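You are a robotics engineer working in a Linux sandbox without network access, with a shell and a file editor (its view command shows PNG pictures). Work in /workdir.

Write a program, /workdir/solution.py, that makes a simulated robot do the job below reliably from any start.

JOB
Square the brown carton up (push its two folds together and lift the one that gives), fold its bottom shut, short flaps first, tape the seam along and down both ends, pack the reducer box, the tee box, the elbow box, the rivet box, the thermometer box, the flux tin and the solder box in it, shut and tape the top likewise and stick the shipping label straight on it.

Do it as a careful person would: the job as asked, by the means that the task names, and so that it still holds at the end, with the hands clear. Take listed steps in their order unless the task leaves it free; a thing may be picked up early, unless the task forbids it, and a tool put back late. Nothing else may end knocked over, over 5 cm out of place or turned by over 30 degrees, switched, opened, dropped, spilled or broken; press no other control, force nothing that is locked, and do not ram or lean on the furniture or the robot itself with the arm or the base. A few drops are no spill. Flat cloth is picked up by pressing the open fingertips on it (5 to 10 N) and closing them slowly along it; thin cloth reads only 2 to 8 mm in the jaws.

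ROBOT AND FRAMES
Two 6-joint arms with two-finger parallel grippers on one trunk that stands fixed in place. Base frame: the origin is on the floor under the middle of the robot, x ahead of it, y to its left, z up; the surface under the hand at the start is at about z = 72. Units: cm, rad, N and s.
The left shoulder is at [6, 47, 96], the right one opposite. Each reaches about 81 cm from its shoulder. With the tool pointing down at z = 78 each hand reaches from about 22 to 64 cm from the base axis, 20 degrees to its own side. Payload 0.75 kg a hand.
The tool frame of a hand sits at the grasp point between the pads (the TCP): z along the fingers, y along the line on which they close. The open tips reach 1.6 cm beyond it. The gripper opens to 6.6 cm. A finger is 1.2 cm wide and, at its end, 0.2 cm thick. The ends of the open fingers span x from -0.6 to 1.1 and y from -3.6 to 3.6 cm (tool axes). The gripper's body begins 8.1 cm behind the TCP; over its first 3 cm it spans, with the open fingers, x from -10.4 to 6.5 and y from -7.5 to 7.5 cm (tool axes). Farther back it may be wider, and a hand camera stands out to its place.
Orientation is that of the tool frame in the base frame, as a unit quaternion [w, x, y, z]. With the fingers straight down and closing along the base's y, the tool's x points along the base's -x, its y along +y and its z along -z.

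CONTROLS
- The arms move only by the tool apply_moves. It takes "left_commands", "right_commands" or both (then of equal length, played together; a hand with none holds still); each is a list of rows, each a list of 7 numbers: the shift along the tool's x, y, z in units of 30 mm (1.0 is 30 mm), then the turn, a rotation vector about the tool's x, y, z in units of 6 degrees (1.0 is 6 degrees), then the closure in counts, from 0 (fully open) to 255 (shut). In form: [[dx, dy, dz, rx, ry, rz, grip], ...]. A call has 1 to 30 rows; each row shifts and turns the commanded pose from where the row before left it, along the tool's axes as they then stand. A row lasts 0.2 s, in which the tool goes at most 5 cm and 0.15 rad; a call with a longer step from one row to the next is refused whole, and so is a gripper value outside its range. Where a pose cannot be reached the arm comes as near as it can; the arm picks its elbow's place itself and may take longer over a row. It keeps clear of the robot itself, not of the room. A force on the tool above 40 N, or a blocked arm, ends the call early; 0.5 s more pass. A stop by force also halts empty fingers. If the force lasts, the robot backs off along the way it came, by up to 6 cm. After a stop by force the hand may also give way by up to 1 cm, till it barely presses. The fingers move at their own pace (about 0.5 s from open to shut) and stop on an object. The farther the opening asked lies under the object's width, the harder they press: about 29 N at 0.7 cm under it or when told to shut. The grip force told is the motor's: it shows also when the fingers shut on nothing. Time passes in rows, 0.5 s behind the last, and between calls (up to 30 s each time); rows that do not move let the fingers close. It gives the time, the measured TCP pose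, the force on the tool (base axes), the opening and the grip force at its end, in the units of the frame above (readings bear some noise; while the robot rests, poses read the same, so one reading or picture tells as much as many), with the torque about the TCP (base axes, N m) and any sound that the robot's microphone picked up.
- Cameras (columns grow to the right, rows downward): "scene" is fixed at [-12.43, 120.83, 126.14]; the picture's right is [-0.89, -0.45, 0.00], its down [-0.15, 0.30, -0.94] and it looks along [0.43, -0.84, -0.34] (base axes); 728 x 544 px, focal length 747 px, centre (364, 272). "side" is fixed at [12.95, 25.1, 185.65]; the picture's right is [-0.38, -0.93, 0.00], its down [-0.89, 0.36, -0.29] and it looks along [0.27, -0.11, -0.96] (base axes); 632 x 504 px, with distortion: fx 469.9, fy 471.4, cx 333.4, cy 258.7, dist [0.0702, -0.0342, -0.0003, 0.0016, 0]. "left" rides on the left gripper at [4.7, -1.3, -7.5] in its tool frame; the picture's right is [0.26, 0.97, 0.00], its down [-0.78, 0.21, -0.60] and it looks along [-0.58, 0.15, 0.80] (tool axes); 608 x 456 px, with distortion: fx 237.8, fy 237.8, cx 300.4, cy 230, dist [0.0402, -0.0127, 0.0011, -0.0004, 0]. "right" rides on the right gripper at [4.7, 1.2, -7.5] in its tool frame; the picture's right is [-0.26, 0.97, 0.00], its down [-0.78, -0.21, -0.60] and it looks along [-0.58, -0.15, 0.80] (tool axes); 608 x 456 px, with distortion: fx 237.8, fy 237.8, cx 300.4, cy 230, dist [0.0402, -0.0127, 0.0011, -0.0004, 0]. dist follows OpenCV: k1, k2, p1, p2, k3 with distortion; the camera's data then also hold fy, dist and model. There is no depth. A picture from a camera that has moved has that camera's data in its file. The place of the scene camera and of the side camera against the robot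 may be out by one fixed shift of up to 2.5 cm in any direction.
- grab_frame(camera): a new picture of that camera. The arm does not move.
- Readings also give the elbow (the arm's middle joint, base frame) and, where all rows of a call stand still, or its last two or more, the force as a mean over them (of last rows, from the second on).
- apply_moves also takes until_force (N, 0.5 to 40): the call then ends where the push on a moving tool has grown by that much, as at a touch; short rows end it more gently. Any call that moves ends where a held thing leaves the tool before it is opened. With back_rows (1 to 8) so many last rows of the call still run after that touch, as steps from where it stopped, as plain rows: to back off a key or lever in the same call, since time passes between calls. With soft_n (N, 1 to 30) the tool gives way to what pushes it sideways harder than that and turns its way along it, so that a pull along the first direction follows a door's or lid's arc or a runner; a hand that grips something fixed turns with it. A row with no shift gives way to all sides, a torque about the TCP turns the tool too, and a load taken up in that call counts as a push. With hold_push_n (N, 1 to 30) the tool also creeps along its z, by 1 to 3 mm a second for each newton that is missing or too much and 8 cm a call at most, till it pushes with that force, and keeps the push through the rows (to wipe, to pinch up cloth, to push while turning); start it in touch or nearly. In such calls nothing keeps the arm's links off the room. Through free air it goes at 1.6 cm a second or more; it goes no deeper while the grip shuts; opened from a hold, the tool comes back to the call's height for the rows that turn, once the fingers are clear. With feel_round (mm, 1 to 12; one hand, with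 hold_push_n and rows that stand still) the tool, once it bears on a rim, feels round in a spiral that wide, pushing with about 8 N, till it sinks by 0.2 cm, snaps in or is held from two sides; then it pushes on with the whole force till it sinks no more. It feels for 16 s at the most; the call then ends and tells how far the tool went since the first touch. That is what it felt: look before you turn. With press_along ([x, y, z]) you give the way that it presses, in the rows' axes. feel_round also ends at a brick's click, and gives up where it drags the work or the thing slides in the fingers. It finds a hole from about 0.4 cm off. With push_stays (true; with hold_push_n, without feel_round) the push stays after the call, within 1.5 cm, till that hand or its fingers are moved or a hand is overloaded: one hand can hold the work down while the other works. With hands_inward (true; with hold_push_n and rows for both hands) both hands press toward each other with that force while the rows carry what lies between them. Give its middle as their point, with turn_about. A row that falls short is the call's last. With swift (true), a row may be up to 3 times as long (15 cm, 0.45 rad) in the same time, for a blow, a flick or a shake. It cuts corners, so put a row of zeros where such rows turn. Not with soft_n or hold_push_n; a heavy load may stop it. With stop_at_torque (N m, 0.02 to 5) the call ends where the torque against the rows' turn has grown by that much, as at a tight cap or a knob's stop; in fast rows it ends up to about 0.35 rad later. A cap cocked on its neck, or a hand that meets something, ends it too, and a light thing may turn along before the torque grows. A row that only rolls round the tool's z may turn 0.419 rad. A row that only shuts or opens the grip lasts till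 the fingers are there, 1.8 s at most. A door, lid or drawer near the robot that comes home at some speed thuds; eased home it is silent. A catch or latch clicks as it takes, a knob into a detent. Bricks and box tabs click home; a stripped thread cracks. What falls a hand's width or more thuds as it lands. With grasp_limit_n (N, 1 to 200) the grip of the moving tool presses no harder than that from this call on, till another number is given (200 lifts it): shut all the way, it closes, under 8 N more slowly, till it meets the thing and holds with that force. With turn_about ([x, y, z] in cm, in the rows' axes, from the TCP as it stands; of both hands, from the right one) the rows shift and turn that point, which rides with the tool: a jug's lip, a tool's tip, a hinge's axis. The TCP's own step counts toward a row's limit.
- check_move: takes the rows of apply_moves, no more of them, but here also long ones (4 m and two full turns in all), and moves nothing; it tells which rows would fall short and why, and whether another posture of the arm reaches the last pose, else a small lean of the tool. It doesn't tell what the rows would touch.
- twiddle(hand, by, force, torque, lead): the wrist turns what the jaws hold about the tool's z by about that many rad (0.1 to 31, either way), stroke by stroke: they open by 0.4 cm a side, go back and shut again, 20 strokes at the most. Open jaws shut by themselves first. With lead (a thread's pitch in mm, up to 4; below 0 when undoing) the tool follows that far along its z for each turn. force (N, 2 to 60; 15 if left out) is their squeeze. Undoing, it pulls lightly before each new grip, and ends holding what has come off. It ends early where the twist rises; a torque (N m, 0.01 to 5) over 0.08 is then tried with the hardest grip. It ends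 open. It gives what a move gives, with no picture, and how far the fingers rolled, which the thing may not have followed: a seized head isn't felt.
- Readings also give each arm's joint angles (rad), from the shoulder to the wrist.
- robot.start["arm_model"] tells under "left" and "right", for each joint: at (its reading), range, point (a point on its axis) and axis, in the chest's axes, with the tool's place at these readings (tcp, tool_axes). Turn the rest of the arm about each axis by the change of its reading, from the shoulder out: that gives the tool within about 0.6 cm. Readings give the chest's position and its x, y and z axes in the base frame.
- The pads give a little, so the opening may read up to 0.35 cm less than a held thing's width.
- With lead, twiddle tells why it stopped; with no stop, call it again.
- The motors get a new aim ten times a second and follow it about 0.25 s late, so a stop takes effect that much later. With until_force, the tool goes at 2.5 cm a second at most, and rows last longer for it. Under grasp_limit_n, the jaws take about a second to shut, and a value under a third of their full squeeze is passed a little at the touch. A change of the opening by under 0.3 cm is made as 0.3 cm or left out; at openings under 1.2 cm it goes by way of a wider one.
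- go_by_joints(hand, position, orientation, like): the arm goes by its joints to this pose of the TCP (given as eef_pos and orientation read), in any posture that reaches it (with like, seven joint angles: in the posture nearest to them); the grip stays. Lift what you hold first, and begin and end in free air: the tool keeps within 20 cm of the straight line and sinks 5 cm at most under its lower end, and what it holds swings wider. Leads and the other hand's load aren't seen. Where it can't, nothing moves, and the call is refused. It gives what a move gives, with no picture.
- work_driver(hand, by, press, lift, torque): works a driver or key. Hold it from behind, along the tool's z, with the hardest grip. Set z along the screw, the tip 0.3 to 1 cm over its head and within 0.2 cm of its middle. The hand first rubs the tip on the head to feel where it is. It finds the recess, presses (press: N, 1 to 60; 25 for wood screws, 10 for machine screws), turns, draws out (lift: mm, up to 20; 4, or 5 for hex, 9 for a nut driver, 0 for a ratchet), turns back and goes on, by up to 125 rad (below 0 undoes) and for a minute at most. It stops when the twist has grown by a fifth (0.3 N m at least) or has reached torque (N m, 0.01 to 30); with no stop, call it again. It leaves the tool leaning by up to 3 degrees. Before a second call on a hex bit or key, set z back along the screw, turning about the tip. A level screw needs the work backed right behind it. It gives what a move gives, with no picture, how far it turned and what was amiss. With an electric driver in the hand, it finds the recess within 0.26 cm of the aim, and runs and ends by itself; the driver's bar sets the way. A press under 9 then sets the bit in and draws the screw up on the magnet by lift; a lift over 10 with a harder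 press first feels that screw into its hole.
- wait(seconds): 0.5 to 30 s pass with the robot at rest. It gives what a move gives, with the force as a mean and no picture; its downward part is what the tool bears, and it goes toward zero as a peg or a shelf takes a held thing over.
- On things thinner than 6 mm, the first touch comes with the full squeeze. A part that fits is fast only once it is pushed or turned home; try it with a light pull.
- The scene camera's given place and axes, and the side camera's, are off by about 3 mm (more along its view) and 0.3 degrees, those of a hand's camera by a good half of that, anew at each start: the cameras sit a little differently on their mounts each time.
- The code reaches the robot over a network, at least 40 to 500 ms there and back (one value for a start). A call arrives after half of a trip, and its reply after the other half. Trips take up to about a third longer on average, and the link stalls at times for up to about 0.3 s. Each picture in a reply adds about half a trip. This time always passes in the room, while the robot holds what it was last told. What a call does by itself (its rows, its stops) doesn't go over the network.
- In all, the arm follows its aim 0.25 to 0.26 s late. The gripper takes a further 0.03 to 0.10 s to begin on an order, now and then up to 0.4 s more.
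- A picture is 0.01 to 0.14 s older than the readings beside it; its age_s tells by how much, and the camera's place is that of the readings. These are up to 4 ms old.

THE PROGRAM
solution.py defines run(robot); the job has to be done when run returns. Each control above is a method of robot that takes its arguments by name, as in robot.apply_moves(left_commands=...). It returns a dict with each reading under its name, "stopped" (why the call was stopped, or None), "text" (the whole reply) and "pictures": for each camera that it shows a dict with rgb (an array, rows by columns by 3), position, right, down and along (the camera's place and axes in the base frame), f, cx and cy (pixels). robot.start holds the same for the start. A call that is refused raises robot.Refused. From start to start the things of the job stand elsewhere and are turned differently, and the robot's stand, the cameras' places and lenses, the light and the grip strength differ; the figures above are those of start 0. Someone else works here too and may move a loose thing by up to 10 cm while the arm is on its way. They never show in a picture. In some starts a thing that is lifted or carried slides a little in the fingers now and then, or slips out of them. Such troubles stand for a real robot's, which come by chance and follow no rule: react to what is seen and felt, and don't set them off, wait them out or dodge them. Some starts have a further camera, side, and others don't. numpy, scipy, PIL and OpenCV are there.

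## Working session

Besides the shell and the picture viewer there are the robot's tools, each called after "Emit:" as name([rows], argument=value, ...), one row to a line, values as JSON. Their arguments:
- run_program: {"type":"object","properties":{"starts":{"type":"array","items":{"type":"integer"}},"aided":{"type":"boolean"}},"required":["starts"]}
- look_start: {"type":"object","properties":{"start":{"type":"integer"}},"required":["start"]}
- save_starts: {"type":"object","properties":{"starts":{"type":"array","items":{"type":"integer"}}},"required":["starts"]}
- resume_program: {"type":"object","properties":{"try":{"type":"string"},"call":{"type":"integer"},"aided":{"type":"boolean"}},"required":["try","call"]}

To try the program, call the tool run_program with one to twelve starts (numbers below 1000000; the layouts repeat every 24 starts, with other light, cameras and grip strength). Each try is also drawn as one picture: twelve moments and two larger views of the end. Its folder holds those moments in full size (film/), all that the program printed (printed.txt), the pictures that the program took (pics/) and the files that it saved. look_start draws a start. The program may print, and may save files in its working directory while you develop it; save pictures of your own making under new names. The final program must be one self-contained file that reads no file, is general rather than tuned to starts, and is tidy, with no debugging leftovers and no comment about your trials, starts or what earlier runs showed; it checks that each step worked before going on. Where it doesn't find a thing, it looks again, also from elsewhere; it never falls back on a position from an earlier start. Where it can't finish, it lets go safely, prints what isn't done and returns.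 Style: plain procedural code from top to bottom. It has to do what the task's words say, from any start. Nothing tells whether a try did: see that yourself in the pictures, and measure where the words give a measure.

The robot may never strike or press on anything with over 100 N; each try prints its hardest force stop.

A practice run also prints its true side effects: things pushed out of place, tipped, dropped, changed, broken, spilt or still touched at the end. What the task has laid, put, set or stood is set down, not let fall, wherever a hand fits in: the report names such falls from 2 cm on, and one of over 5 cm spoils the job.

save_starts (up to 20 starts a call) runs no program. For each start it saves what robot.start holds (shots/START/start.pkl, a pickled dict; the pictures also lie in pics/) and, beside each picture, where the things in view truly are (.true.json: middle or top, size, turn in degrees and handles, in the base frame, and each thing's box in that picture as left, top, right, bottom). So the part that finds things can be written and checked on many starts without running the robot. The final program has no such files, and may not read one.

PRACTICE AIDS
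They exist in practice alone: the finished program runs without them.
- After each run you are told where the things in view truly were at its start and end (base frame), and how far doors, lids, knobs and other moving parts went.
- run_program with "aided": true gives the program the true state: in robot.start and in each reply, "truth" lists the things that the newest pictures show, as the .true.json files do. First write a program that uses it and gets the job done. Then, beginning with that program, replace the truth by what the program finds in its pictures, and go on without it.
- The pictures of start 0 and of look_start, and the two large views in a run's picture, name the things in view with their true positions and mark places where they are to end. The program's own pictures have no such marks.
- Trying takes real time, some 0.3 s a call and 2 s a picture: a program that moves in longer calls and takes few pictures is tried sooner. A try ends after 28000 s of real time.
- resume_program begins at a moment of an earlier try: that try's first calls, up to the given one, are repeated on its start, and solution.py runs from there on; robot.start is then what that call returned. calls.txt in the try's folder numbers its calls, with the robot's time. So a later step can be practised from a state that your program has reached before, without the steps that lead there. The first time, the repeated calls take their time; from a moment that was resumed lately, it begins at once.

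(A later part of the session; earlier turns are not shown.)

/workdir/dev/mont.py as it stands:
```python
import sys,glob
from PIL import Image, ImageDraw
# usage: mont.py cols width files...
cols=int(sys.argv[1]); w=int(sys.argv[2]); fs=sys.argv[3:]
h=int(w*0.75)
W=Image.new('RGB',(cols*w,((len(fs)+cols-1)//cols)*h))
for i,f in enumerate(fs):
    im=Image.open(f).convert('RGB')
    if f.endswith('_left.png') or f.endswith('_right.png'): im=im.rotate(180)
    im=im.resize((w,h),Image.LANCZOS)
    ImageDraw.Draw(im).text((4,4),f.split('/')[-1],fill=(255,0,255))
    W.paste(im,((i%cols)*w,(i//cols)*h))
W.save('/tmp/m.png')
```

Emit:
run_program(starts=[0])

```text
start 0: the program ran to its end; ended at 44 s after 33 calls; force stops 1, the hardest at 41 N; side effects: none; picture: runs/006_start0/film.png
truly, at the start (base frame, cm): brown carton middle [42.2, 2.8, 72.2], turned -92.0 degrees; reducer box middle [33.6, 48.3, 75.2], turned 2.0 degrees; brown carton inside top [37.8, 3.0, 80.8], turned -92.0 degrees; tee box middle [44.0, 48.3, 74.8], turned -3.0 degrees; elbow box middle [33.5, 40.5, 74.6], turned 1.0 degrees; rivet box middle [43.9, 40.5, 74.5], turned 4.0 degrees; thermometer box middle [33.5, 32.7, 74.7], turned -2.0 degrees; flux tin middle [43.9, 32.7, 74.6], turned 0.0 degrees; solder box middle [33.5, 24.9, 75.0], turned 3.0 degrees; shipping label middle [61.5, -49.5, 80.7], turned -83.0 degrees; order board middle [38.7, 36.6, 72.6], turned 0.0 degrees; brown carton front bottom flap middle [32.9, 3.2, 72.2], turned to 0.0 degrees (shut 90.0, open 0.0); brown carton back bottom flap middle [32.2, -13.8, 73.2], turned to 0.0 degrees (shut 90.0, open 0.0); brown carton left bottom flap middle [33.4, 6.7, 72.9], turned to 0.0 degrees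 (shut 90.0, open 0.0); brown carton back wall middle [41.6, -14.2, 73.2], turned to 178.0 degrees (shut 90.0, open 0.0); brown carton left wall middle [42.4, 6.3, 72.9], turned to 2.0 degrees (shut 90.0, open 0.0)
truly, at the end (base frame, cm): brown carton middle [42.2, 2.8, 72.2], turned -92.0 degrees; reducer box middle [33.6, 48.3, 75.2], turned 2.0 degrees; brown carton inside top [37.8, 3.0, 80.8], turned -92.0 degrees; tee box middle [44.0, 48.3, 74.8], turned -3.0 degrees; elbow box middle [33.5, 40.5, 74.6], turned 1.0 degrees; rivet box middle [43.9, 40.5, 74.5], turned 4.0 degrees; thermometer box middle [33.5, 32.7, 74.7], turned -2.0 degrees; flux tin middle [43.9, 32.7, 74.6], turned 0.0 degrees; solder box middle [33.5, 24.9, 75.0], turned 3.0 degrees; shipping label middle [61.5, -49.5, 80.7], turned -83.0 degrees; tape board middle [53.7, -43.4, 72.6], turned -83.0 degrees; red tape gun middle [52.4, -34.7, 76.1], turned 7.0 degrees; order board middle [38.7, 36.6, 72.6], turned 0.0 degrees; label feeder middle [64.1, -49.1, 76.9], turned -83.0 degrees; brown carton back bottom flap middle [32.2, -13.8, 73.2], turned to 0.0 degrees (shut 90.0, open 0.0); brown carton back wall middle [41.6, -14.2, 73.2], turned to 178.0 degrees (shut 90.0, open 0.0)
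truly, parts that move: brown carton front bottom flap turns from 90 (shut) to 0 (open) degrees: 0 at the start, 0 to 0 on the way, 0 at the end; brown carton back bottom flap turns from 90 (shut) to 0 (open) degrees: 0 at the start, 0 to 0 on the way, 0 at the end; brown carton left bottom flap turns from 90 (shut) to 0 (open) degrees: 0 at the start, 0 to 0 on the way, 0 at the end; brown carton back wall turns from 90 (shut) to 0 (open) degrees: 178 at the start, 178 to 178 on the way, 178 at the end; brown carton left wall turns from 90 (shut) to 0 (open) degrees: 2 at the start, 2 to 2 on the way, 2 at the end; brown carton back top flap turns from 90 (shut) to 0 (open) degrees: 0 at the start, 0 to 0 on the way, 0 at the end; brown carton front top flap turns from 90 (shut) to 0 (open) degrees: 0 at the start, 0 to 0 on the way, 0 at the end; brown carton left top flap turns from 90 (shut) to 0 (open) degrees: 0 at the start, 0 to 0 on the way, 0 at the end
0.06, 0.12, -0.03] stopped in row 1 (right hand): the force on the tool passed its limit at 41 N (the readings are from after the stop); the commanded pose is now the measured one 26.9
[0, 0, 0.5]{} [ 34.84 -50.1   73.64] [ 0.   -0.11 -0.23] [-5.1, -0.6, 19.9] [0.03, 0.44, -0.09] None 27.8
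[0, 0, 0.5]{} [ 34.86 -50.11  73.62] [ 0.   -0.11 -0.23] [-11.5, 0.7, 39.5] [0.03, 0.66, -0.01] None 28.6
[0, 0, 0]{} [ 34.82 -50.08  73.66] [ 0.    0.   -0.23] [-2.1, 0.8, 3.3] [-0.04, -0.1, 0.01] None 30.3
[0, 0, -0.5]{} [ 34.6  -50.06  73.69] [ 0.11  0.69 -0.23] [0.3, 0.0, -5.1] [0.01, -0.17, -0.02] None 31.1
[0, 0, -0.5]{} [ 34.67 -50.07  74.19] [ 0.11  0.57 -0.23] [1.4, -0.2, -5.5] [-0.02, -0.22, 0.01] None 31.9
[0, 0, -0.5]{} [ 34.74 -50.09  74.65] [ 0.    0.46 -0.23] [2.5, 0.1, -5.3] [-0.02, -0.18, 0.0] None 32.7
[0, 0, -0.5]{} [ 34.8  -50.12  75.21] [ 0.    0.34 -0.11] [3.9, 0.5, -5.3] [-0.01, -0.2, 0.06] None 33.5
[0, 0, -0.5]{} [ 34.79 -50.12  75.65] [ 0.    0.34 -0.11] [3.0, -0.3, -5.4] [-0.04, -0.18, 0.01] None 34.3
[0, 0, 0]{'hold_push_n': 10} [ 34.8  -50.15  73.62] [ 0.    0.   -0.11] [-9.0, 1.2, 27.2] [0.06, 0.44, -0.04] None 36.9
clock: 36.9
left_eef_pos: [40.43, 42.0, 99.51]
left_orientation: [-0.007, 0.001, 1.0, 0.003]
left_wrist_force: [0.4, -0.3, 0.2]
left_mean force: [0.39, -0.06, 0.2]
left_wrist_torque: [0.0, 0.06, 0.01]
left_opening: 6.6
left_grasp_force: 0.1
left_joint angles: [0.147, -0.005, 0.0, 1.796, -0.005, 1.36
[0, 0, 0]{} [ 34.81 -50.15  73.62] [ 0.    0.   -0.11] [-10.8, 1.8, 27.3] [0.01, 0.32, -0.02] None 38.1
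[0, 0, 0]{'hold_push_n': 10, 'push_stays': True} [ 34.79 -50.14  73.64] [ 0.    0.11 -0.11] [-3.9, 1.6, 6.9] [0.02, -0.06, 0.03] None 40.7
[0, 0, 0]{} [ 34.79 -50.13  73.64] [ 0.    0.23 -0.11] [-3.9, 1.2, 5.6] [-0.02, -0.1, -0.01] None 41.9
[0, 0, -1]{} [ 34.69 -50.15  78.12] [ 0.    0.46 -0.11] [2.4, -0.2, -5.4] [0.0, -0.23, 0.03] None 43.5
t angles: [0.147, -0.005, 0.0, 1.796, -0.005, 1.367, 0.145]
left_elbow: [11.71, 46.2, 125.99]
right_eef_pos: [34.69, -50.15, 78.12]
right_orientation: [-0.004, 0.001, 1.0, 0.0]
right_wrist_force: [2.4, -0.2, -5.4]
right_wrist_torque: [0.0, -0.23, 0.03]
right_opening: 0.0
right_grasp_force: 0.1
right_joint angles: [-0.11, 0.25, 0.0, 2.335, -0.002, 0.567, -0.106]
right_elbow: [19.11, -48.41, 123.63]
right joints allow a turn about the tool's z of: [3.142, -2.967]
chest position: [0.0, 0.0, 95.99]
chest axes: [[1.0, 0.0, 0.0], [0.0, 1.0, 0.0], [0.0, 0.0, 1.0]]
stops so far: 1, the hardest at 41 N
```

```bash
cd /workdir; grep -v -E '^(left_|chest)' $(ls -d runs/* | tail -1)/printed.txt
```

```text
[55, -18, 90] [ 54.82 -18.03  90.15] [ 0.34  0.11 -0.57] [-10.8, -5.3, -1.0] [0.05, -0.19, 0.0] None 3.0
[57, -18, 78] [ 56.77 -17.82  77.92] [0.23 0.57 0.34] [-10.4, -5.1, 1.9] [-0.06, 0.18, 0.01] None 4.6
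[0, 0, 0.1]{} [ 56.92 -17.75  77.86] [0.34 0.34 0.46] [-9.8, -5.6, 1.0] [-0.03, 0.05, -0.03] None 5.4
[0, 0, 0.1]{} [ 56.94 -17.71  77.75] [0.34 0.34 0.46] [-10.4, -5.5, 2.2] [0.02, 0.0, -0.01] None 6.2
[0, 0, 0.1]{} [ 56.98 -17.71  77.68] [0.34 0.34 0.46] [-10.5, -6.0, 0.6] [0.03, -0.01, -0.01] None 7.0
[0, 0, 0.1]{} [ 57.03 -17.68  77.59] [0.34 0.34 0.46] [-10.8, -6.3, 1.6] [0.04, -0.03, 0.0] None 7.8
[0, 0, 0.1]{} [ 57.03 -17.69  77.59] [0.34 0.34 0.46] [-3.3, -1.9, 2.3] [-0.05, 0.17, -0.03] None 8.6
[0, 0, 0.1]{} [ 57.08 -17.67  77.56] [0.34 0.23 0.46] [-5.5, -2.9, 1.9] [-0.07, 0.11, 0.0] None 9.4
[0, 0, -0.1]{} [ 57.05 -17.68  77.52] [0.34 0.23 0.46] [-7.1, -3.8, 1.6] [0.07, -0.06, 0.01] None 10.2
[0, 0, -0.1]{} [ 57.05 -17.67  77.52] [0.34 0.23 0.46] [-6.3, -4.6, 1.3] [0.08, -0.1, -0.03] None 11.1
[0, 0, -0.1]{} [ 57.04 -17.68  77.52] [0.34 0.23 0.46] [-8.0, -3.8, 0.5] [0.11, -0.14, -0.01] None 11.9
[0, 0, -0.1]{} [ 57.03 -17.69  77.52] [0.34 0.34 0.46] [-5.5, -3.4, 0.2] [0.13, -0.18, -0.04] None 12.7
[0, 0, -0.1]{} [ 57.01 -17.7   77.52] [0.34 0.34 0.46] [-2.9, -1.3, -0.2] [0.1, -0.15, 0.0] None 13.5
[0, 0, -0.1]{} [ 57.01 -17.74  77.51] [0.34 0.34 0.46] [-0.7, -0.9, -1.1] [0.11, -0.16, 0.01] None 14.3
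[32, -50, 90] [ 32.16 -49.89  90.  ] [ 0.57 -0.34  0.11] [5.9, 0.4, -1.1] [-0.03, -0.2, 0.04] None 17.9
[35, -50, 78] [ 34.68 -49.93  78.27] [ 0.34  0.23 -0.11] [-3.9, 0.4, 2.9] [0.04, 0.13, -0.02] None 19.5
[0, 0, 0.3]{'until_force': 8} [ 34.79 -50.    73.65] [ 0.23  0.   -0.23] [-2.0, 0.6, 7.0] [0.0, -0.1, -0.03] stopped in row 19 (right hand): the force on the tool changed by as much as was asked; the commanded pose now lies on the row's line, as far along as the tool got 23.8
clock: 23.8
right_eef_pos: [34.79, -50.0, 73.65]
right_orientation: [0.0, 0.002, 1.0, 0.002]
right_wrist_force: [-2.0, 0.6, 7.0]
right_wrist_torque: [0.0, -0.1, -0.03]
right_opening: 0.0
right_grasp_force: 22.3
right_joint angles: [-0.105, 0.405, 0.0, 2.337, 0.007, 0.401, -0.11]
right_elbow: [23.19, -48.8, 121.18]
right joints allow a turn about the tool's z of: [3.142, -2.967]
stopped in row 19 (right hand): the force on the tool changed by as much as was asked; the commanded pose now lies on the row's line, as far along as the tool got
[0, 0, 0]{} [ 34.79 -50.    73.65] [ 0.23  0.11 -0.23] [-3.1, 0.7, 4.0] [0.02, -0.13, -0.05] None 25.0
[0, 0, 0.5]{} [ 34.81 -50.01  73.64] [ 0.23  0.   -0.23] [-8.9, 0.9, 23.4] [0.01, 0.39, -0.04] None 25.8
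[0, 0, 0.5]{} [ 34.82 -50.09  73.66] [ 0.    0.   -0.23] [-0.3, -0.7, 2.8] [0.06, 0.12, -0.03] stopped in row 1 (right hand): the force on the tool passed its limit at 41 N (the readings are from after the stop); the commanded pose is now the measured one 26.9
[0, 0, 0.5]{} [ 34.84 -50.1   73.64] [ 0.   -0.11 -0.23] [-5.1, -0.6, 19.9] [0.03, 0.44, -0.09] None 27.8
[0, 0, 0.5]{} [ 34.86 -50.11  73.62] [ 0.   -0.11 -0.23] [-11.5, 0.7, 39.5] [0.03, 0.66, -0.01] None 28.6
[0, 0, 0]{} [ 34.82 -50.08  73.66] [ 0.    0.   -0.23] [-2.1, 0.8, 3.3] [-0.04, -0.1, 0.01] None 30.3
[0, 0, -0.5]{} [ 34.6  -50.06  73.69] [ 0.11  0.69 -0.23] [0.3, 0.0, -5.1] [0.01, -0.17, -0.02] None 31.1
[0, 0, -0.5]{} [ 34.67 -50.07  74.19] [ 0.11  0.57 -0.23] [1.4, -0.2, -5.5] [-0.02, -0.22, 0.01] None 31.9
[0, 0, -0.5]{} [ 34.74 -50.09  74.65] [ 0.    0.46 -0.23] [2.5, 0.1, -5.3] [-0.02, -0.18, 0.0] None 32.7
[0, 0, -0.5]{} [ 34.8  -50.12  75.21] [ 0.    0.34 -0.11] [3.9, 0.5, -5.3] [-0.01, -0.2, 0.06] None 33.5
[0, 0, -0.5]{} [ 34.79 -50.12  75.65] [ 0.    0.34 -0.11] [3.0, -0.3, -5.4] [-0.04, -0.18, 0.01] None 34.3
[0, 0, 0]{'hold_push_n': 10} [ 34.8  -50.15  73.62] [ 0.    0.   -0.11] [-9.0, 1.2, 27.2] [0.06, 0.44, -0.04] None 36.9
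clock: 36.9
[0, 0, 0]{} [ 34.81 -50.15  73.62] [ 0.    0.   -0.11] [-10.8, 1.8, 27.3] [0.01, 0.32, -0.02] None 38.1
[0, 0, 0]{'hold_push_n': 10, 'push_stays': True} [ 34.79 -50.14  73.64] [ 0.    0.11 -0.11] [-3.9, 1.6, 6.9] [0.02, -0.06, 0.03] None 40.7
[0, 0, 0]{} [ 34.79 -50.13  73.64] [ 0.    0.23 -0.11] [-3.9, 1.2, 5.6] [-0.02, -0.1, -0.01] None 41.9
[0, 0, -1]{} [ 34.69 -50.15  78.12] [ 0.    0.46 -0.11] [2.4, -0.2, -5.4] [0.0, -0.23, 0.03] None 43.5
t angles: [0.147, -0.005, 0.0, 1.796, -0.005, 1.367, 0.145]
right_eef_pos: [34.69, -50.15, 78.12]
right_orientation: [-0.004, 0.001, 1.0, 0.0]
right_wrist_force: [2.4, -0.2, -5.4]
right_wrist_torque: [0.0, -0.23, 0.03]
right_opening: 0.0
right_grasp_force: 0.1
right_joint angles: [-0.11, 0.25, 0.0, 2.335, -0.002, 0.567, -0.106]
right_elbow: [19.11, -48.41, 123.63]
right joints allow a turn about the tool's z of: [3.142, -2.967]
stops so far: 1, the hardest at 41 N
```

```bash
cd /workdir; cat > dev/lib1.py <<'E'
import numpy as np, cv2, time, pickle
from scipy.spatial.transform import Rotation as Rot
np.set_printoptions(precision=2, suppress=True, linewidth=160)
def A(*a): return np.array(a,float)
def q2R(q): return Rot.from_quat([q[1],q[2],q[3],q[0]]).as_matrix()
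def R2q(R):
    q=Rot.from_matrix(R).as_quat(); return [float(q[3]),float(q[0]),float(q[1]),float(q[2])]
def rot(ax,deg): return Rot.from_euler(ax,deg,degrees=True).as_matrix()
def rv(v): return Rot.from_rotvec(v).as_matrix()
def logR(R): return Rot.from_matrix(R).as_rotvec()
def unit(v): v=np.array(v,float); return v/np.linalg.norm(v)
def frame(z,y):
    z=unit(z); y=np.array(y,float); y=unit(y-z*(y@z)); return np.column_stack([np.cross(y,z),y,z])
DOWN=np.diag([-1.,1,-1])
SH={'left':A(6,47,96),'right':A(6,-47,96)}
L1=np.hypot(30,5.955); A1=np.arctan2(5.955,30); L2=30.0; L3=19.97
LO=A(-3.054,-1.815,0.035,-3.054,-1.8326,-3.054); HI=A(3.054,1.2217,3.1067,3.054,2.199,3.054)
def Rz(a): c,s=np.cos(a),np.sin(a); return np.array([[c,-s,0],[s,c,0],[0,0,1]])
def Ry(a): c,s=np.cos(a),np.sin(a); return np.array([[c,0,s],[0,1,0],[-s,0,c]])
def fk(h,q,full=False):
    s=1 if h=='right' else -1
    B=Rz(s*q[0]); e=SH[h]+B@Ry(q[1]+A1)@A(0,0,L1)
    F=B@Ry(q[1]+q[2]); w=e+F@A(0,0,L2)
    R=F@Rz(s*q[3])@Ry(q[4])@Rz(s*q[5])
    return (w+R@A(0,0,L3),R,e,w) if full else (w+R@A(0,0,L3),R)
def ik(h,p,R,near=None):
    s=1 if h=='right' else -1
    w=p-L3*R[:,2]-SH[h]; d=np.linalg.norm(w)
    if d>L1+L2-1e-6: return None
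    az=np.arctan2(w[1],w[0]); ph=np.arctan2(np.hypot(w[0],w[1]),w[2])
    a=ph-np.arccos((L1*L1+d*d-L2*L2)/(2*L1*d)); b=ph+np.arccos((L2*L2+d*d-L1*L1)/(2*L2*d))
    M=(Rz(az)@Ry(b)).T@R
    out=[]
    for sg in (1,-1):
        q5=sg*np.arccos(np.clip(M[2,2],-1,1)); q4=np.arctan2(sg*M[1,2],sg*M[0,2]); q6=np.arctan2(sg*M[2,1],-sg*M[2,0])
        out.append(A(s*az,a-A1,b-a+A1,s*q4,q5,s*q6))
    if near is None: return out[0]
    return min(out,key=lambda q:np.abs(q-near).sum())
def q6(r,h): return np.delete(np.array(r[h+'_joint angles']),2)
class S: pass
def init(robot):
    S.robot=robot; S.r=robot.start; S.cmd={}; S.grip={}; S.log=[]; S.n=0; S.T={}; S.pics={}
    for h in SH:
        S.cmd[h]=meas(h); S.grip[h]=0 if S.r[h+'_opening']>6.4 else (255 if S.r[h+'_grasp_force']>5 or S.r[h+'_opening']<0.1 else gcount(S.r[h+'_opening']))
    upd(robot.start)
def gcount(w): return float(np.clip(255*(1-w/6.6),0,255))
def upd(g):
    for t in g.get('truth') or []: S.T[t['name'].replace('brown carton ','')]=t
def meas(h): return np.array(S.r[h+'_eef_pos']),q2R(S.r[h+'_orientation'])
def force(h): return np.array(S.r[h+'_wrist_force'])
def note(*a):
    with open('log.txt','a') as f: print(*a,file=f)
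def show(tag,*hs):
    s=f"[{S.n} {S.r['clock']}] {tag}"
    for h in hs:
        p,R=meas(h); s+=f" {h[0]} p{p} d{p-S.cmd[h][0]} F{force(h)} o{S.r[h+'_opening']} q{q6(S.r,h)}"
    if S.r['stopped']: s+=' STOP '+S.r['stopped'][:110]
    if 'short' in S.r['text']: s+=' SHORT '+[l for l in S.r['text'].split('\n') if 'short' in l][0][:150]
    for l in S.r['text'].split('\n'):
        if 'sound' in l or 'heard' in l: s+=' '+l
    note(s)
def play(tr,tag='',**kw):
    """tr: hand -> list of (p,R,grip), one per row"""
    n=max(len(v) for v in tr.values())
    for i0 in range(0,n,30):
        args={}; last={}
        for h,v in tr.items():
            v=(v+[v[-1]]*n)[:n][i0:i0+30]; p0,R0=S.cmd[h]; rows=[]
            for p,R,g in v:
                rows.append([*map(float,R0.T@(p-p0)/3),*map(float,np.degrees(logR(R0.T@R))/6),float(g)]); p0,R0=p,R
            args[h+'_commands']=rows; last[h]=v[-1]
        S.r=S.robot.apply_moves(**args,**kw); S.n+=1
        for h,(p,R,g) in last.items():
            S.cmd[h]=(p,R); S.grip[h]=g
            if S.r['stopped'] or 'short' in S.r['text']: S.cmd[h]=meas(h)
        show(tag,*tr)
        if S.r['stopped']: return False
    return True
def go(tag='',step=4.0,ang=0.13,n=None,hold=0,kw={},**way):
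    """way: hand -> list of (p,R[,grip]) waypoints (same count for both hands)"""
    tr={h:[] for h in way}; cur={h:(*S.cmd[h],S.grip[h]) for h in way}
    way={h:(v if isinstance(v,list) else [v]) for h,v in way.items()}
    for k in range(max(len(v) for v in way.values())):
        nx={}
        for h,v in way.items():
            w=v[min(k,len(v)-1)]
            nx[h]=(cur[h][0] if w[0] is None else np.array(w[0],float),cur[h][1] if len(w)<2 or w[1] is None else w[1],w[2] if len(w)>2 else cur[h][2])
        m=n or max(1,*[int(np.ceil(max(np.linalg.norm(nx[h][0]-cur[h][0])/step,np.linalg.norm(logR(cur[h][1].T@nx[h][1]))/ang))) for h in way])
        for h in way:
            d=logR(cur[h][1].T@nx[h][1])
            for i in range(1,m+1): tr[h].append((cur[h][0]+(nx[h][0]-cur[h][0])*i/m,cur[h][1]@rv(d*i/m),nx[h][2]))
        cur=nx
    for h in tr: tr[h]+=[tr[h][-1]]*hold
    return play(tr,tag,**kw)
def settle(tol=0.2,**tg):
    for it in range(3):
        err={h:np.array(p)-meas(h)[0] for h,p in tg.items()}
        if max(np.linalg.norm(e) for e in err.values())<tol: break
        go('settle',**{h:(S.cmd[h][0]+e*0.9,) for h,e in err.items()})
def snap(*cams):
    for c in cams:
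        g=S.robot.grab_frame(camera=c); S.n+=1; upd(g); S.pics[c]=g['pictures'][c]; S.fresh=[t['name'].replace('brown carton ','') for t in g.get('truth') or []]
    return S.pics[cams[-1]]
def state():
    s=''
    for k in S.fresh:
        t=S.T[k]
        if 'now' in t: s+=f" {k.replace(' flap','').replace('bottom','b').replace('top','t')}={t['now']:.0f}"
        if k in('brown carton','red tape gun'): s+=f" {k}:{t['centre']} y{t['yaw']} t{t.get('tilt')} {t['size']}"
    note('   truth',s)
E
cat > /tmp/a.py <<'E'
exec(open('dev/lib1.py').read())
for i in [0,3,8]:
    r=pickle.load(open(f'shots/{i}/start.pkl','rb'))
    for h in SH:
        p,R=fk(h,q6(r,h)); print(h,p-r[h+'_eef_pos'],np.degrees(logR(R@q2R(r[h+'_orientation']).T)),ik(h,p,R)-q6(r,h))
print(r['arm_model']['right']['axis'],r['arm_model']['left']['axis'])
E
python3 /tmp/a.py
```

```text
left [-0.01 -0.   -0.01] [ 0.02  0.11 -0.02] [-0.  0.  0. -0. -0. -0.]
right [-0.05  0.02 -0.02] [-0.03 -0.02 -0.06] [ 0.  0. -0.  0.  0.  0.]
left [-0.01 -0.02 -0.01] [ 0.06  0.13 -0.12] [-0.  0.  0. -0. -0. -0.]
right [-0.01  0.04  0.01] [0.11 0.07 0.01] [ 0. -0.  0.  0. -0.  0.]
left [-0.01  0.   -0.04] [-0.06  0.14 -0.1 ] [-0.  0.  0.  0.  0. -0.]
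right [ 0.02 -0.01  0.04] [ 0.08  0.09 -0.  ] [ 0. -0.  0.  0. -0. -0.]
[[0.0, 0.0, 1.0], [-0.8362, 0.5484, 0.0], [0.0, 0.0, 0.0], [-0.8362, 0.5484, 0.0], [0.5443, 0.8299, 0.1223], [-0.8362, 0.5484, 0.0], [-0.0101, -0.0154, -0.9998]] [[0.0, 0.0, -1.0], [0.1823, 0.9832, 0.0], [0.0, 0.0, 0.0], [0.1823, 0.9832, 0.0], [-0.9731, 0.1804, 0.1434], [0.1821, 0.9833, -0.001], [0.0145, -0.0016, 0.9999]]
```

```bash
cd /workdir; cat > dev/e1.py <<'E'
def hand(az,tilt,roll=0):
    """tool leaning by tilt from straight down toward azimuth az; roll 0: camera mount on the leading side"""
    return rot('z',az)@rot('y',-tilt)@DOWN@rot('z',roll)
def tip(p,R): return np.array(p,float)-1.6*R[:,2]
def run(robot):
    init(robot)
    c=S.T['brown carton']; C=A(*c['centre']); yaw=c['yaw']
    ex=rot('z',yaw)@A(1,0,0)   # toward right fold
    Z=A(0,0,1)
    Lf=C-12*ex; Lf[2]=72; Rf=Lf+41*ex
    RL=hand(yaw,20); RR=hand(yaw+180,15)
    g=130
    go('above',left=(tip(Lf-1.3*ex+12*Z,RL),RL,g),right=(tip(Rf+1.0*ex+14*Z,RR),RR,g))
    pl=tip(Lf-1.3*ex+2*Z,RL); pr=tip(Rf+1.0*ex+2.5*Z,RR)
    go('low',left=(pl,),right=(pr,)); settle(left=pl,right=pr)
    snap('left','right')
    go('touch',step=0.4,kw=dict(until_force=6),left=(pl-3*Z,))
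    go('touch',step=0.4,kw=dict(until_force=6),right=(pr-3.5*Z,))
    snap('scene'); state()
    zl=meas('left')[0][2]+1.6*RL[2,2]; zr=meas('right')[0][2]+1.6*RR[2,2]
    note('tips',zl,zr)
    go('in',step=0.5,left=(tip(Lf+0.6*ex+0.1*Z,RL),),right=(tip(Rf-0.6*ex+0.3*Z,RR),))
    snap('scene'); state()
    mid=(Lf+Rf)/2
    for th in (10,20,35,50,65,80,90,100,110):
        t=np.radians(th); w=24+17*np.cos(t); sh=min(8.5,(41-w)*0.8)
        l=Lf+sh*ex; r=l+w*ex
        RL=hand(yaw,np.interp(th,[20,80],[20,50])); RR=hand(yaw+180,np.interp(th,[20,80],[15,35]))
        k=np.interp(th,[0,40,90],[1,1,0.85])
        r=l+(24+17*k*np.cos(t))*ex+(17*k*np.sin(t))*Z
        sq=np.interp(th,[0,40,70],[0.6,0.3,0])
        go(f'th{th}',step=1,left=(tip(l+sq*ex+0.3*Z,RL),RL),right=(tip(r-sq*ex,RR),RR))
        snap('scene'); state()
    go('off',step=1,right=(S.cmd['right'][0]+14*ex,))
    snap('scene'); state()
    go('off',step=1,left=(S.cmd['left'][0]-2*ex+12*Z,))
    S.r=robot.wait(seconds=5)
    snap('scene','side'); state()
E
cat dev/lib1.py dev/e1.py > solution.py
cat > dev/last.sh <<'E'
#!/bin/bash
ls -d /workdir/runs/* | sort -V | tail -1
E
chmod +x dev/last.sh
```

```text
(no output)
```

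Emit:
run_program(starts=[7], aided=true)

```text
start 7: the program ran to its end; ended at 48 s after 36 calls; force stops 0; side effects: none; picture: runs/007_start7/film.png
truly, at the start (base frame, cm): brown carton middle [38.5, 9.0, 72.2], turned -90.0 degrees; reducer box middle [50.5, 46.5, 75.2], turned -71.0 degrees; brown carton inside top [34.0, 9.0, 80.8], turned -90.0 degrees; tee box middle [53.6, 36.6, 74.8], turned -76.0 degrees; elbow box middle [43.1, 44.1, 74.6], turned -72.0 degrees; rivet box middle [46.2, 34.2, 74.5], turned -69.0 degrees; thermometer box middle [35.6, 41.8, 74.7], turned -75.0 degrees; flux tin middle [38.7, 31.9, 74.6], turned -73.0 degrees; solder box middle [28.2, 39.4, 75.0], turned -70.0 degrees; shipping label middle [49.0, -44.0, 80.7], turned -90.0 degrees; brown carton front bottom flap middle [29.1, 9.0, 72.2], turned to 0.0 degrees (shut 90.0, open 0.0); brown carton back bottom flap middle [29.1, -8.0, 73.2], turned to 0.0 degrees (shut 90.0, open 0.0); brown carton left bottom flap middle [29.5, 12.5, 72.9], turned to 0.0 degrees (shut 90.0, open 0.0); brown carton back wall middle [38.5, -8.0, 73.2], turned to 178.0 degrees (shut 90.0, open 0.0); brown carton left wall middle [38.5, 12.5, 72.9], turned to 2.0 degrees (shut 90.0, open 0.0); order board middle [40.9, 38.0, 72.6], turned -73.0 degrees
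truly, at the end (base frame, cm): brown carton middle [39.0, 3.1, 72.2], turned -90.0 degrees; reducer box middle [50.5, 46.5, 75.2], turned -71.0 degrees; brown carton inside top [34.5, 3.1, 80.8], turned -90.0 degrees; tee box middle [53.6, 36.6, 74.8], turned -76.0 degrees; elbow box middle [43.1, 44.1, 74.6], turned -72.0 degrees; rivet box middle [46.2, 34.2, 74.5], turned -69.0 degrees; thermometer box middle [35.6, 41.8, 74.7], turned -75.0 degrees; flux tin middle [38.7, 31.9, 74.6], turned -73.0 degrees; solder box middle [28.2, 39.4, 75.0], turned -70.0 degrees; shipping label middle [49.4, -46.3, 80.7], turned -90.0 degrees; brown carton back wall middle [39.1, -13.9, 73.2], turned to 178.0 degrees (shut 90.0, open 0.0); red tape gun middle [42.2, -30.3, 76.1], turned -2.0 degrees; brown carton left wall middle [39.0, 6.6, 72.9], turned to 2.0 degrees (shut 90.0, open 0.0); brown carton back bottom flap middle [29.7, -14.0, 73.2], turned to 0.0 degrees (shut 90.0, open 0.0); brown carton left bottom flap middle [30.0, 6.5, 72.9], turned to 0.0 degrees (shut 90.0, open 0.0); brown carton left top flap middle [47.9, 6.6, 72.9], turned to 0.0 degrees (shut 90.0, open 0.0)
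truly, parts that move: brown carton front bottom flap turns from 90 (shut) to 0 (open) degrees: 0 at the start, 0 to 0 on the way, 0 at the end; brown carton back bottom flap turns from 90 (shut) to 0 (open) degrees: 0 at the start, 0 to 0 on the way, 0 at the end; brown carton left bottom flap turns from 90 (shut) to 0 (open) degrees: 0 at the start, 0 to 0 on the way, 0 at the end; brown carton back wall turns from 90 (shut) to 0 (open) degrees: 178 at the start, 178 to 178 on the way, 178 at the end; brown carton left wall turns from 90 (shut) to 0 (open) degrees: 2 at the start, 2 to 2.1 on the way, 2 at the end; brown carton left top flap turns from 90 (shut) to 0 (open) degrees: 0 at the start, 0 to 0 on the way, 0 at the end; brown carton right wall turns from 90 (shut) to 0 (open) degrees: 2 at the start, 2 to 2 on the way, 2 at the end; brown carton right bottom flap turns from 90 (shut) to 0 (open) degrees: -0 at the start, -0 to 0.1 on the way, 0.1 at the end
```

```bash
cd /workdir; D=$(dev/last.sh); ls $D; sed -E 's/ q\[[^]]*\]//g' $D/log.txt | cut -c1-260;  python3 dev/mont.py 4 450 $(ls $D/pics/*png | tail -n +5)
```

```text
calls.txt
film
film.png
log.txt
pics
printed.txt
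solution.py
[1 3.4] above l p[38.35 23.23 85.46] d[-0.15  0.38 -0.04] F[-3.4  3.   1.7] o3.2 r p[ 38.36 -21.22  87.1 ] d[-0.14  0.19 -0.45] F[ 5.4  3.4 -1.1] o3.2
[2 4.8] low l p[38.96 22.82 75.95] d[ 0.46 -0.03  0.45] F[1.  0.4 1.2] o3.2 r p[ 38.58 -20.99  76.58] d[0.08 0.42 0.53] F[ 0.9 -0.4  2.3] o3.2
[3 5.9] settle l p[38.72 22.93 75.45] d[0.63 0.06 0.35] F[ 1.4 -0.3  2.5] o3.2 r p[ 38.49 -21.24  76.07] d[0.06 0.56 0.51] F[1.8 0.  2.7] o3.2
[4 6.9] settle l p[38.45 22.88 75.31] d[0.56 0.08 0.16] F[ 1.7 -0.4  2.5] o3.2 r p[ 38.57 -21.38  76.06] d[0.13 0.57 0.52] F[1.9 1.3 2.3] o3.2
[5 8.0] settle l p[38.34 22.92 75.26] d[ 0.41  0.15 -0.06] F[ 1.3  0.6 -0.7] o3.2 r p[ 38.48 -21.42  75.99] d[0.11 0.56 0.46] F[2.4 2.1 1.4] o3.2
[8 11.2] touch l p[38.21 22.98 73.8 ] d[0. 0. 0.] F[-2.   1.2  5.6] o3.24 STOP stopped in row 7 (left hand): the force on the tool changed by as much as was asked; the commanded pose now li
[9 12.8] touch r p[ 38.29 -21.2   75.64] d[0. 0. 0.] F[ 0.2  2.2 -0.5] o3.2 STOP stopped in row 4 (right hand): the force on the tool changed by as much as was asked; the commanded pose now l
   truth  brown carton:[38.5, 9.0, 72.2] y-90.0 t0 [24.0, 10.1, 0.4] right wall=2 red tape gun:[41.9, -28.2, 76.1] y0.0 t0 [30.7, 12.5, 5.8] left wall=2 right b=-0 back wall=178 right t=-0
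tips 72.30649180674254 74.09451867793749
[11 15.2] in l p[38.59 21.65 73.77] d[0.09 0.7  0.17] F[-6.6  7.4  7. ] o3.2 r p[ 38.52 -20.1   74.91] d[ 0.02 -0.29  1.06] F[-13.  -10.2  23.3] o3.28
   truth  brown carton:[38.6, 9.2, 72.6] y-90.0 t2 [24.0, 10.1, 0.4] right wall=2 left wall=2 red tape gun:[41.9, -27.6, 76.4] y-2.0 t8 [30.7, 12.5, 5.8] back wall=178 right b=0 left t=0
[13 17.1] th10 l p[38.47 21.09 73.86] d[-0.03  0.27  0.06] F[-2.   1.5  2.5] o3.2 r p[ 38.24 -20.5   75.79] d[-0.26 -0.66 -0.71] F[-0.6  0.  -4.3] o3.2
   truth  brown carton:[38.6, 8.5, 72.2] y-91.0 t0 [24.0, 10.1, 0.4] right wall=2 left wall=2 red tape gun:[41.9, -28.1, 76.1] y-2.0 t0 [30.7, 12.5, 5.8] back wall=178 right b=0 right t=0
[15 19.0] th20 l p[38.46 20.53 74.02] d[-0.04  0.25  0.22] F[-4.4  2.7  2.8] o3.2 r p[ 38.21 -20.35  78.58] d[-0.29 -0.59 -0.78] F[-0.7 -1.3 -4.3] o3.2
   truth  brown carton:[38.4, 8.0, 72.2] y-90.0 t0 [24.0, 10.1, 0.4] left wall=2 right wall=2 red tape gun:[41.9, -28.1, 76.1] y-2.0 t0 [30.7, 12.5, 5.8] back wall=178 right b=0 left t=0
[17 21.1] th35 l p[38.99 18.84 74.22] d[ 0.49 -0.1   0.5 ] F[0.4 0.6 4.1] o3.2 r p[ 38.65 -19.82  82.89] d[ 0.15 -0.23 -0.36] F[ 6.7  3.  -3.5] o3.2
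   truth  brown carton:[38.7, 6.7, 72.2] y-90.0 t0 [24.0, 10.1, 0.4] left wall=2 right wall=2 red tape gun:[41.9, -28.1, 76.1] y-2.0 t0 [30.7, 12.5, 5.8] left t=0 back wall=178 left b=0
[19 23.0] th50 l p[39.2  17.66 74.21] d[0.7 0.8 0.6] F[-6.4 13.1 17.9] o3.31 r p[ 38.72 -19.27  85.58] d[ 0.22 -0.34 -0.5 ] F[ 4.8  2.9 -2.7] o3.2
   truth  brown carton:[38.8, 5.5, 72.2] y-90.0 t0 [24.0, 10.1, 0.4] left wall=2 left t=0 right wall=2 left b=0 back wall=178 red tape gun:[41.9, -28.1, 76.1] y-2.0 t0 [30.7, 12.5, 5.8]
[21 25.0] th65 l p[40.2  16.35 74.17] d[1.7  2.17 0.69] F[-10.   23.3  24.2] o3.28 r p[ 38.63 -18.42  87.2 ] d[ 0.13 -0.17 -0.44] F[ 4.7  3.7 -3.3] o3.2
   truth  brown carton:[39.6, 4.1, 72.2] y-91.0 t0 [24.0, 10.1, 0.4] left wall=2 left t=0 left b=0 right wall=2 back wall=178 front t=0
[23 27.1] th80 l p[40.53 15.73 74.18] d[2.03 2.   0.85] F[-7.  22.4 22.1] o3.28 r p[ 38.37 -15.48  88.18] d[-0.13 -0.46  0.14] F[-4.4 -2.9  1.1] o3.2
   truth  brown carton:[39.8, 3.3, 72.2] y-92.0 t0 [24.0, 10.1, 0.4] left wall=2 left t=0 left b=0 back wall=178 right wall=2 front t=0
[25 29.1] th90 l p[40.53 15.73 74.17] d[2.03 2.   0.84] F[-6.7 19.6 20.9] o3.28 r p[ 38.55 -12.96  87.97] d[ 0.05 -0.54  0.21] F[-4.1 -3.7  1.6] o3.2
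   truth  brown carton:[39.8, 3.3, 72.2] y-92.0 t0 [24.0, 10.1, 0.4] left wall=2 left t=0 left b=0 back wall=178 right wall=2 back b=0
[27 31.1] th100 l p[40.53 15.72 74.17] d[2.03 1.99 0.84] F[-7.1 20.  20.7] o3.28 r p[ 38.5  -10.35  87.72] d[-0.   -0.44  0.18] F[-5.  -4.4  1.2] o3.2
   truth  brown carton:[39.8, 3.3, 72.2] y-92.0 t0 [24.0, 10.1, 0.4] left wall=2 left t=0 left b=0 back wall=178 back b=0 front t=0
[29 33.0] th110 l p[40.53 15.71 74.17] d[2.03 1.98 0.84] F[-5.5 19.5 20. ] o3.28 r p[38.65 -7.98 87.08] d[ 0.15 -0.5   0.19] F[-4.4 -4.2  1. ] o3.2
   truth  brown carton:[39.9, 3.2, 72.2] y-92.0 t0 [24.0, 10.1, 0.4] left wall=2 left t=0 left b=0 back wall=178 front t=0 back b=0
[31 37.2] off r p[ 38.77 -21.61  86.46] d[ 0.27 -0.13 -0.43] F[ 5.3  3.  -3.2] o3.2
   truth  brown carton:[39.9, 3.2, 72.2] y-92.0 t0 [24.0, 10.1, 0.4] left wall=2 left t=0 left b=0 right wall=2 back wall=178 red tape gun:[42.2, -30.3, 76.1] y-2.0 t0 [30.7, 12.5, 5.8]
[33 41.1] off l p[38.53 15.58 84.71] d[ 0.03 -0.15 -0.62] F[ 4.3 -3.3 -4.1] o3.2
   truth  brown carton:[39.0, 3.1, 72.2] y-90.0 t0 [24.0, 10.1, 0.4] right wall=2 back wall=178 red tape gun:[42.2, -30.3, 76.1] y-2.0 t0 [30.7, 12.5, 5.8] left wall=2 right b=0 back b=0
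```

View /tmp/m.png

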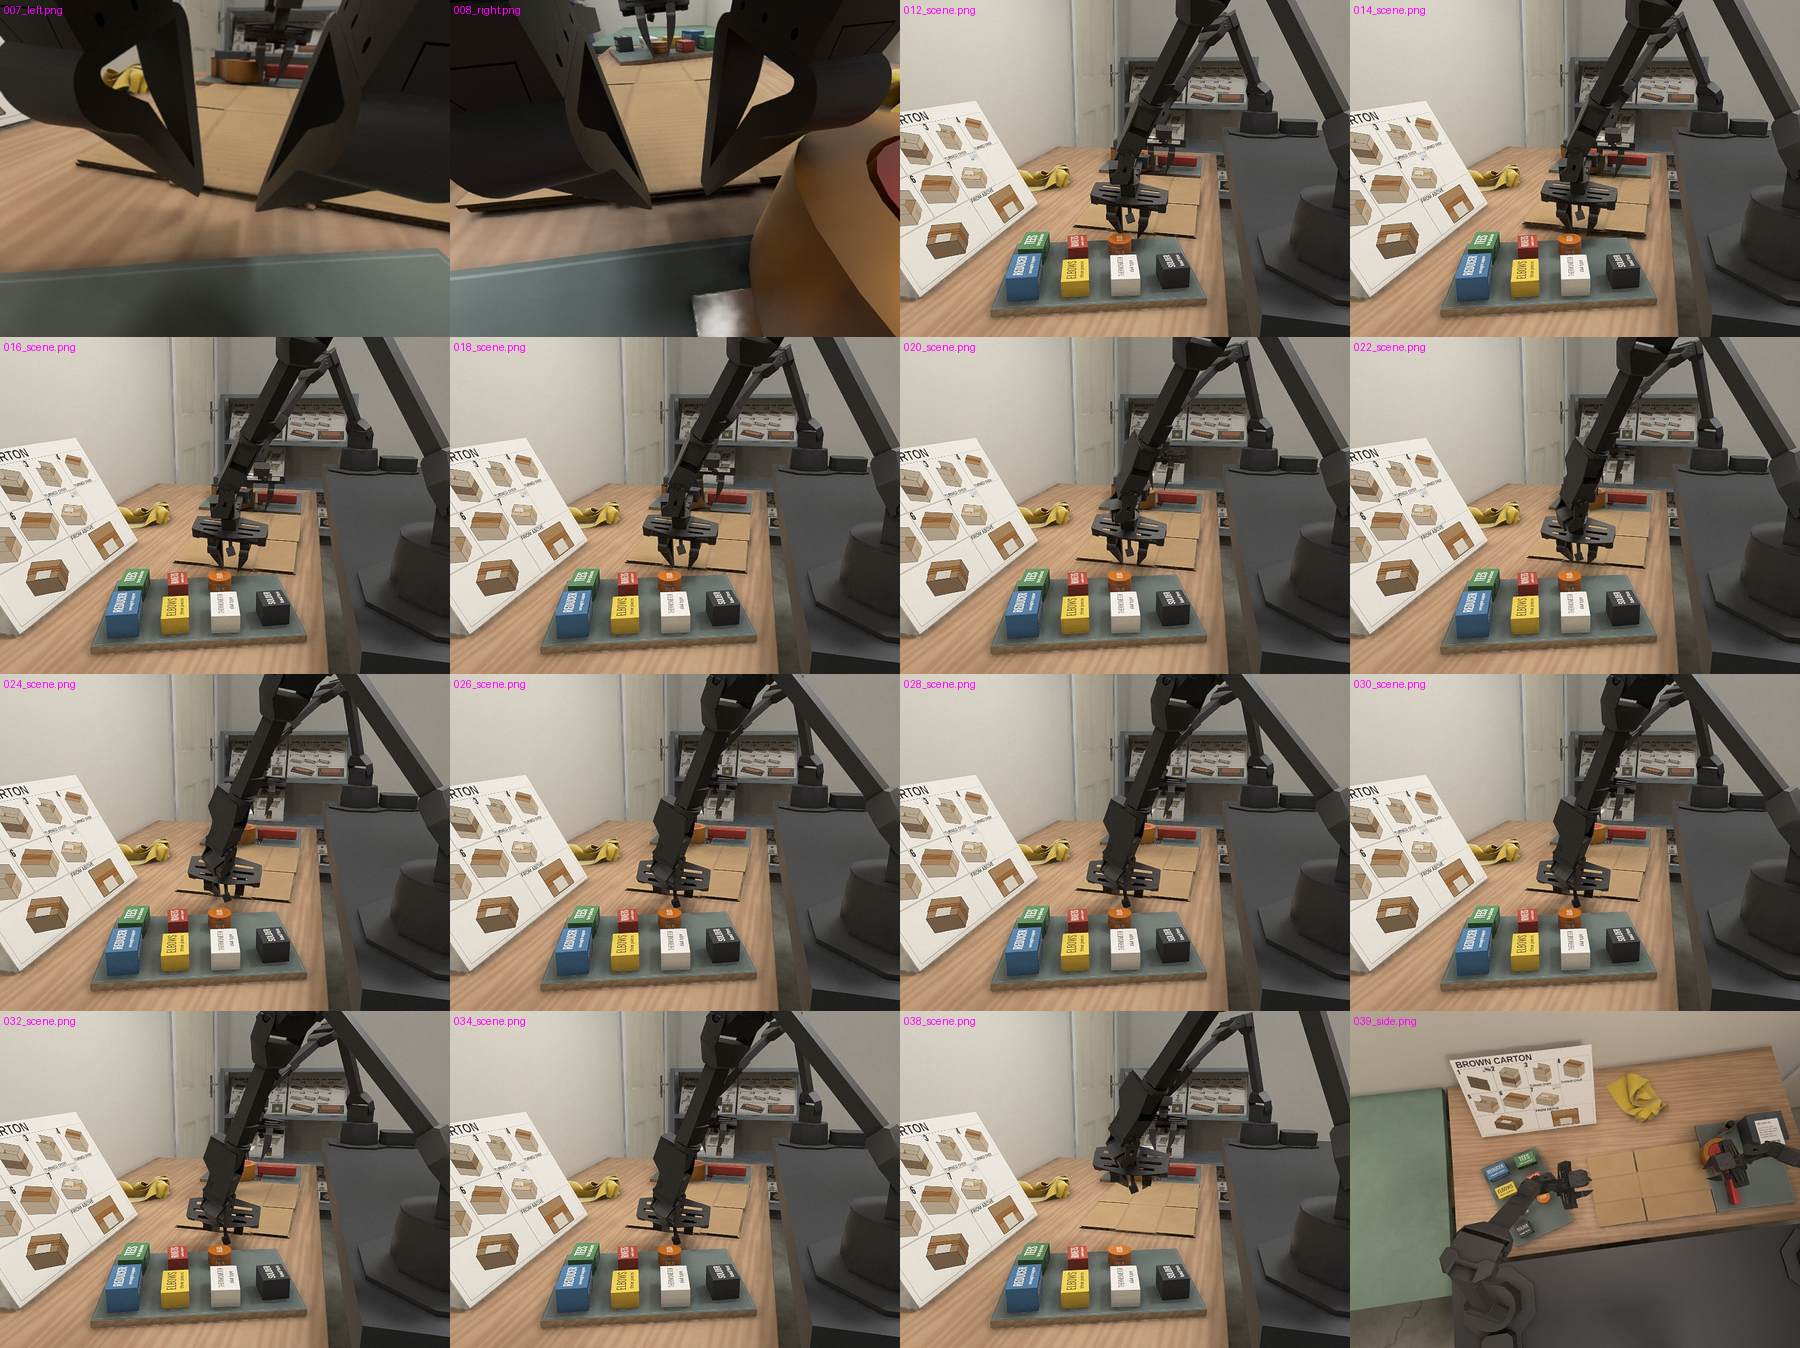

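```bash
cd /workdir; cat >> dev/lib1.py <<'E'
def hand(az,tilt,roll=0):
    """tool leaning by tilt from straight down toward azimuth az; roll 0: camera mount on the leading side"""
    return rot('z',az)@rot('y',-tilt)@DOWN@rot('z',roll)
def tip(p,R): return np.array(p,float)-1.6*R[:,2]
Z=A(0,0,1)
def keep(*cams):
    snap(*cams)
    S.log.append(dict(n=S.n,r={k:v for k,v in S.r.items() if k not in('pictures','truth')},cmd=dict(S.cmd),pics={c:S.pics[c] for c in cams},T={k:S.T[k] for k in S.fresh}))
def dump(): pickle.dump(S.log,open('keep.pkl','wb'))
E
cat > dev/e2.py <<'E'
def run(robot):
    init(robot)
    cam=robot.start['pictures']['scene']
    P=A(*cam['position'])+42*A(*cam['along'])+6*A(*cam['down'])
    P=A(30,42,104); d=unit(P-cam['position']); az=np.degrees(np.arctan2(d[1],d[0]))
    for roll in (0,90):
        go('sil',left=(P,hand(az,0,0)@rot('z',-roll),0)); keep('scene')
    go('home',left=(A(30,50,104),DOWN),right=(A(25,-55,104),DOWN)); keep('side')
    c=A(*S.T['brown carton']['centre'])+A(0,-8,0)
    for h,s in (('right',1),('left',-1)):
        for (x,y,z,az,t,ro) in [(30,-22,100,30,0,0),(40,-12,100,40,0,0),(40,-12,100,40,0,60),(40,-12,100,40,0,-60),(38,-10,95,45,25,0),(45,-5,100,45,30,0),(45,-5,108,45,30,90),(45,-5,108,45,30,-90),(30,-12,92,60,10,0),(30,-12,110,60,0,0),(48,-25,95,80,10,0),(42,-20,102,90,30,0),(30,-22,100,30,0,0)]:
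            go('cal',**{h:(A(x,s*y,z),hand(s*az,t,s*ro))}); keep(h)
        go('home',**{h:(A(25,-55*s,104),DOWN)})
    dump()
E
cat dev/lib1.py dev/e2.py > solution.py
```

```text
(no output)
```

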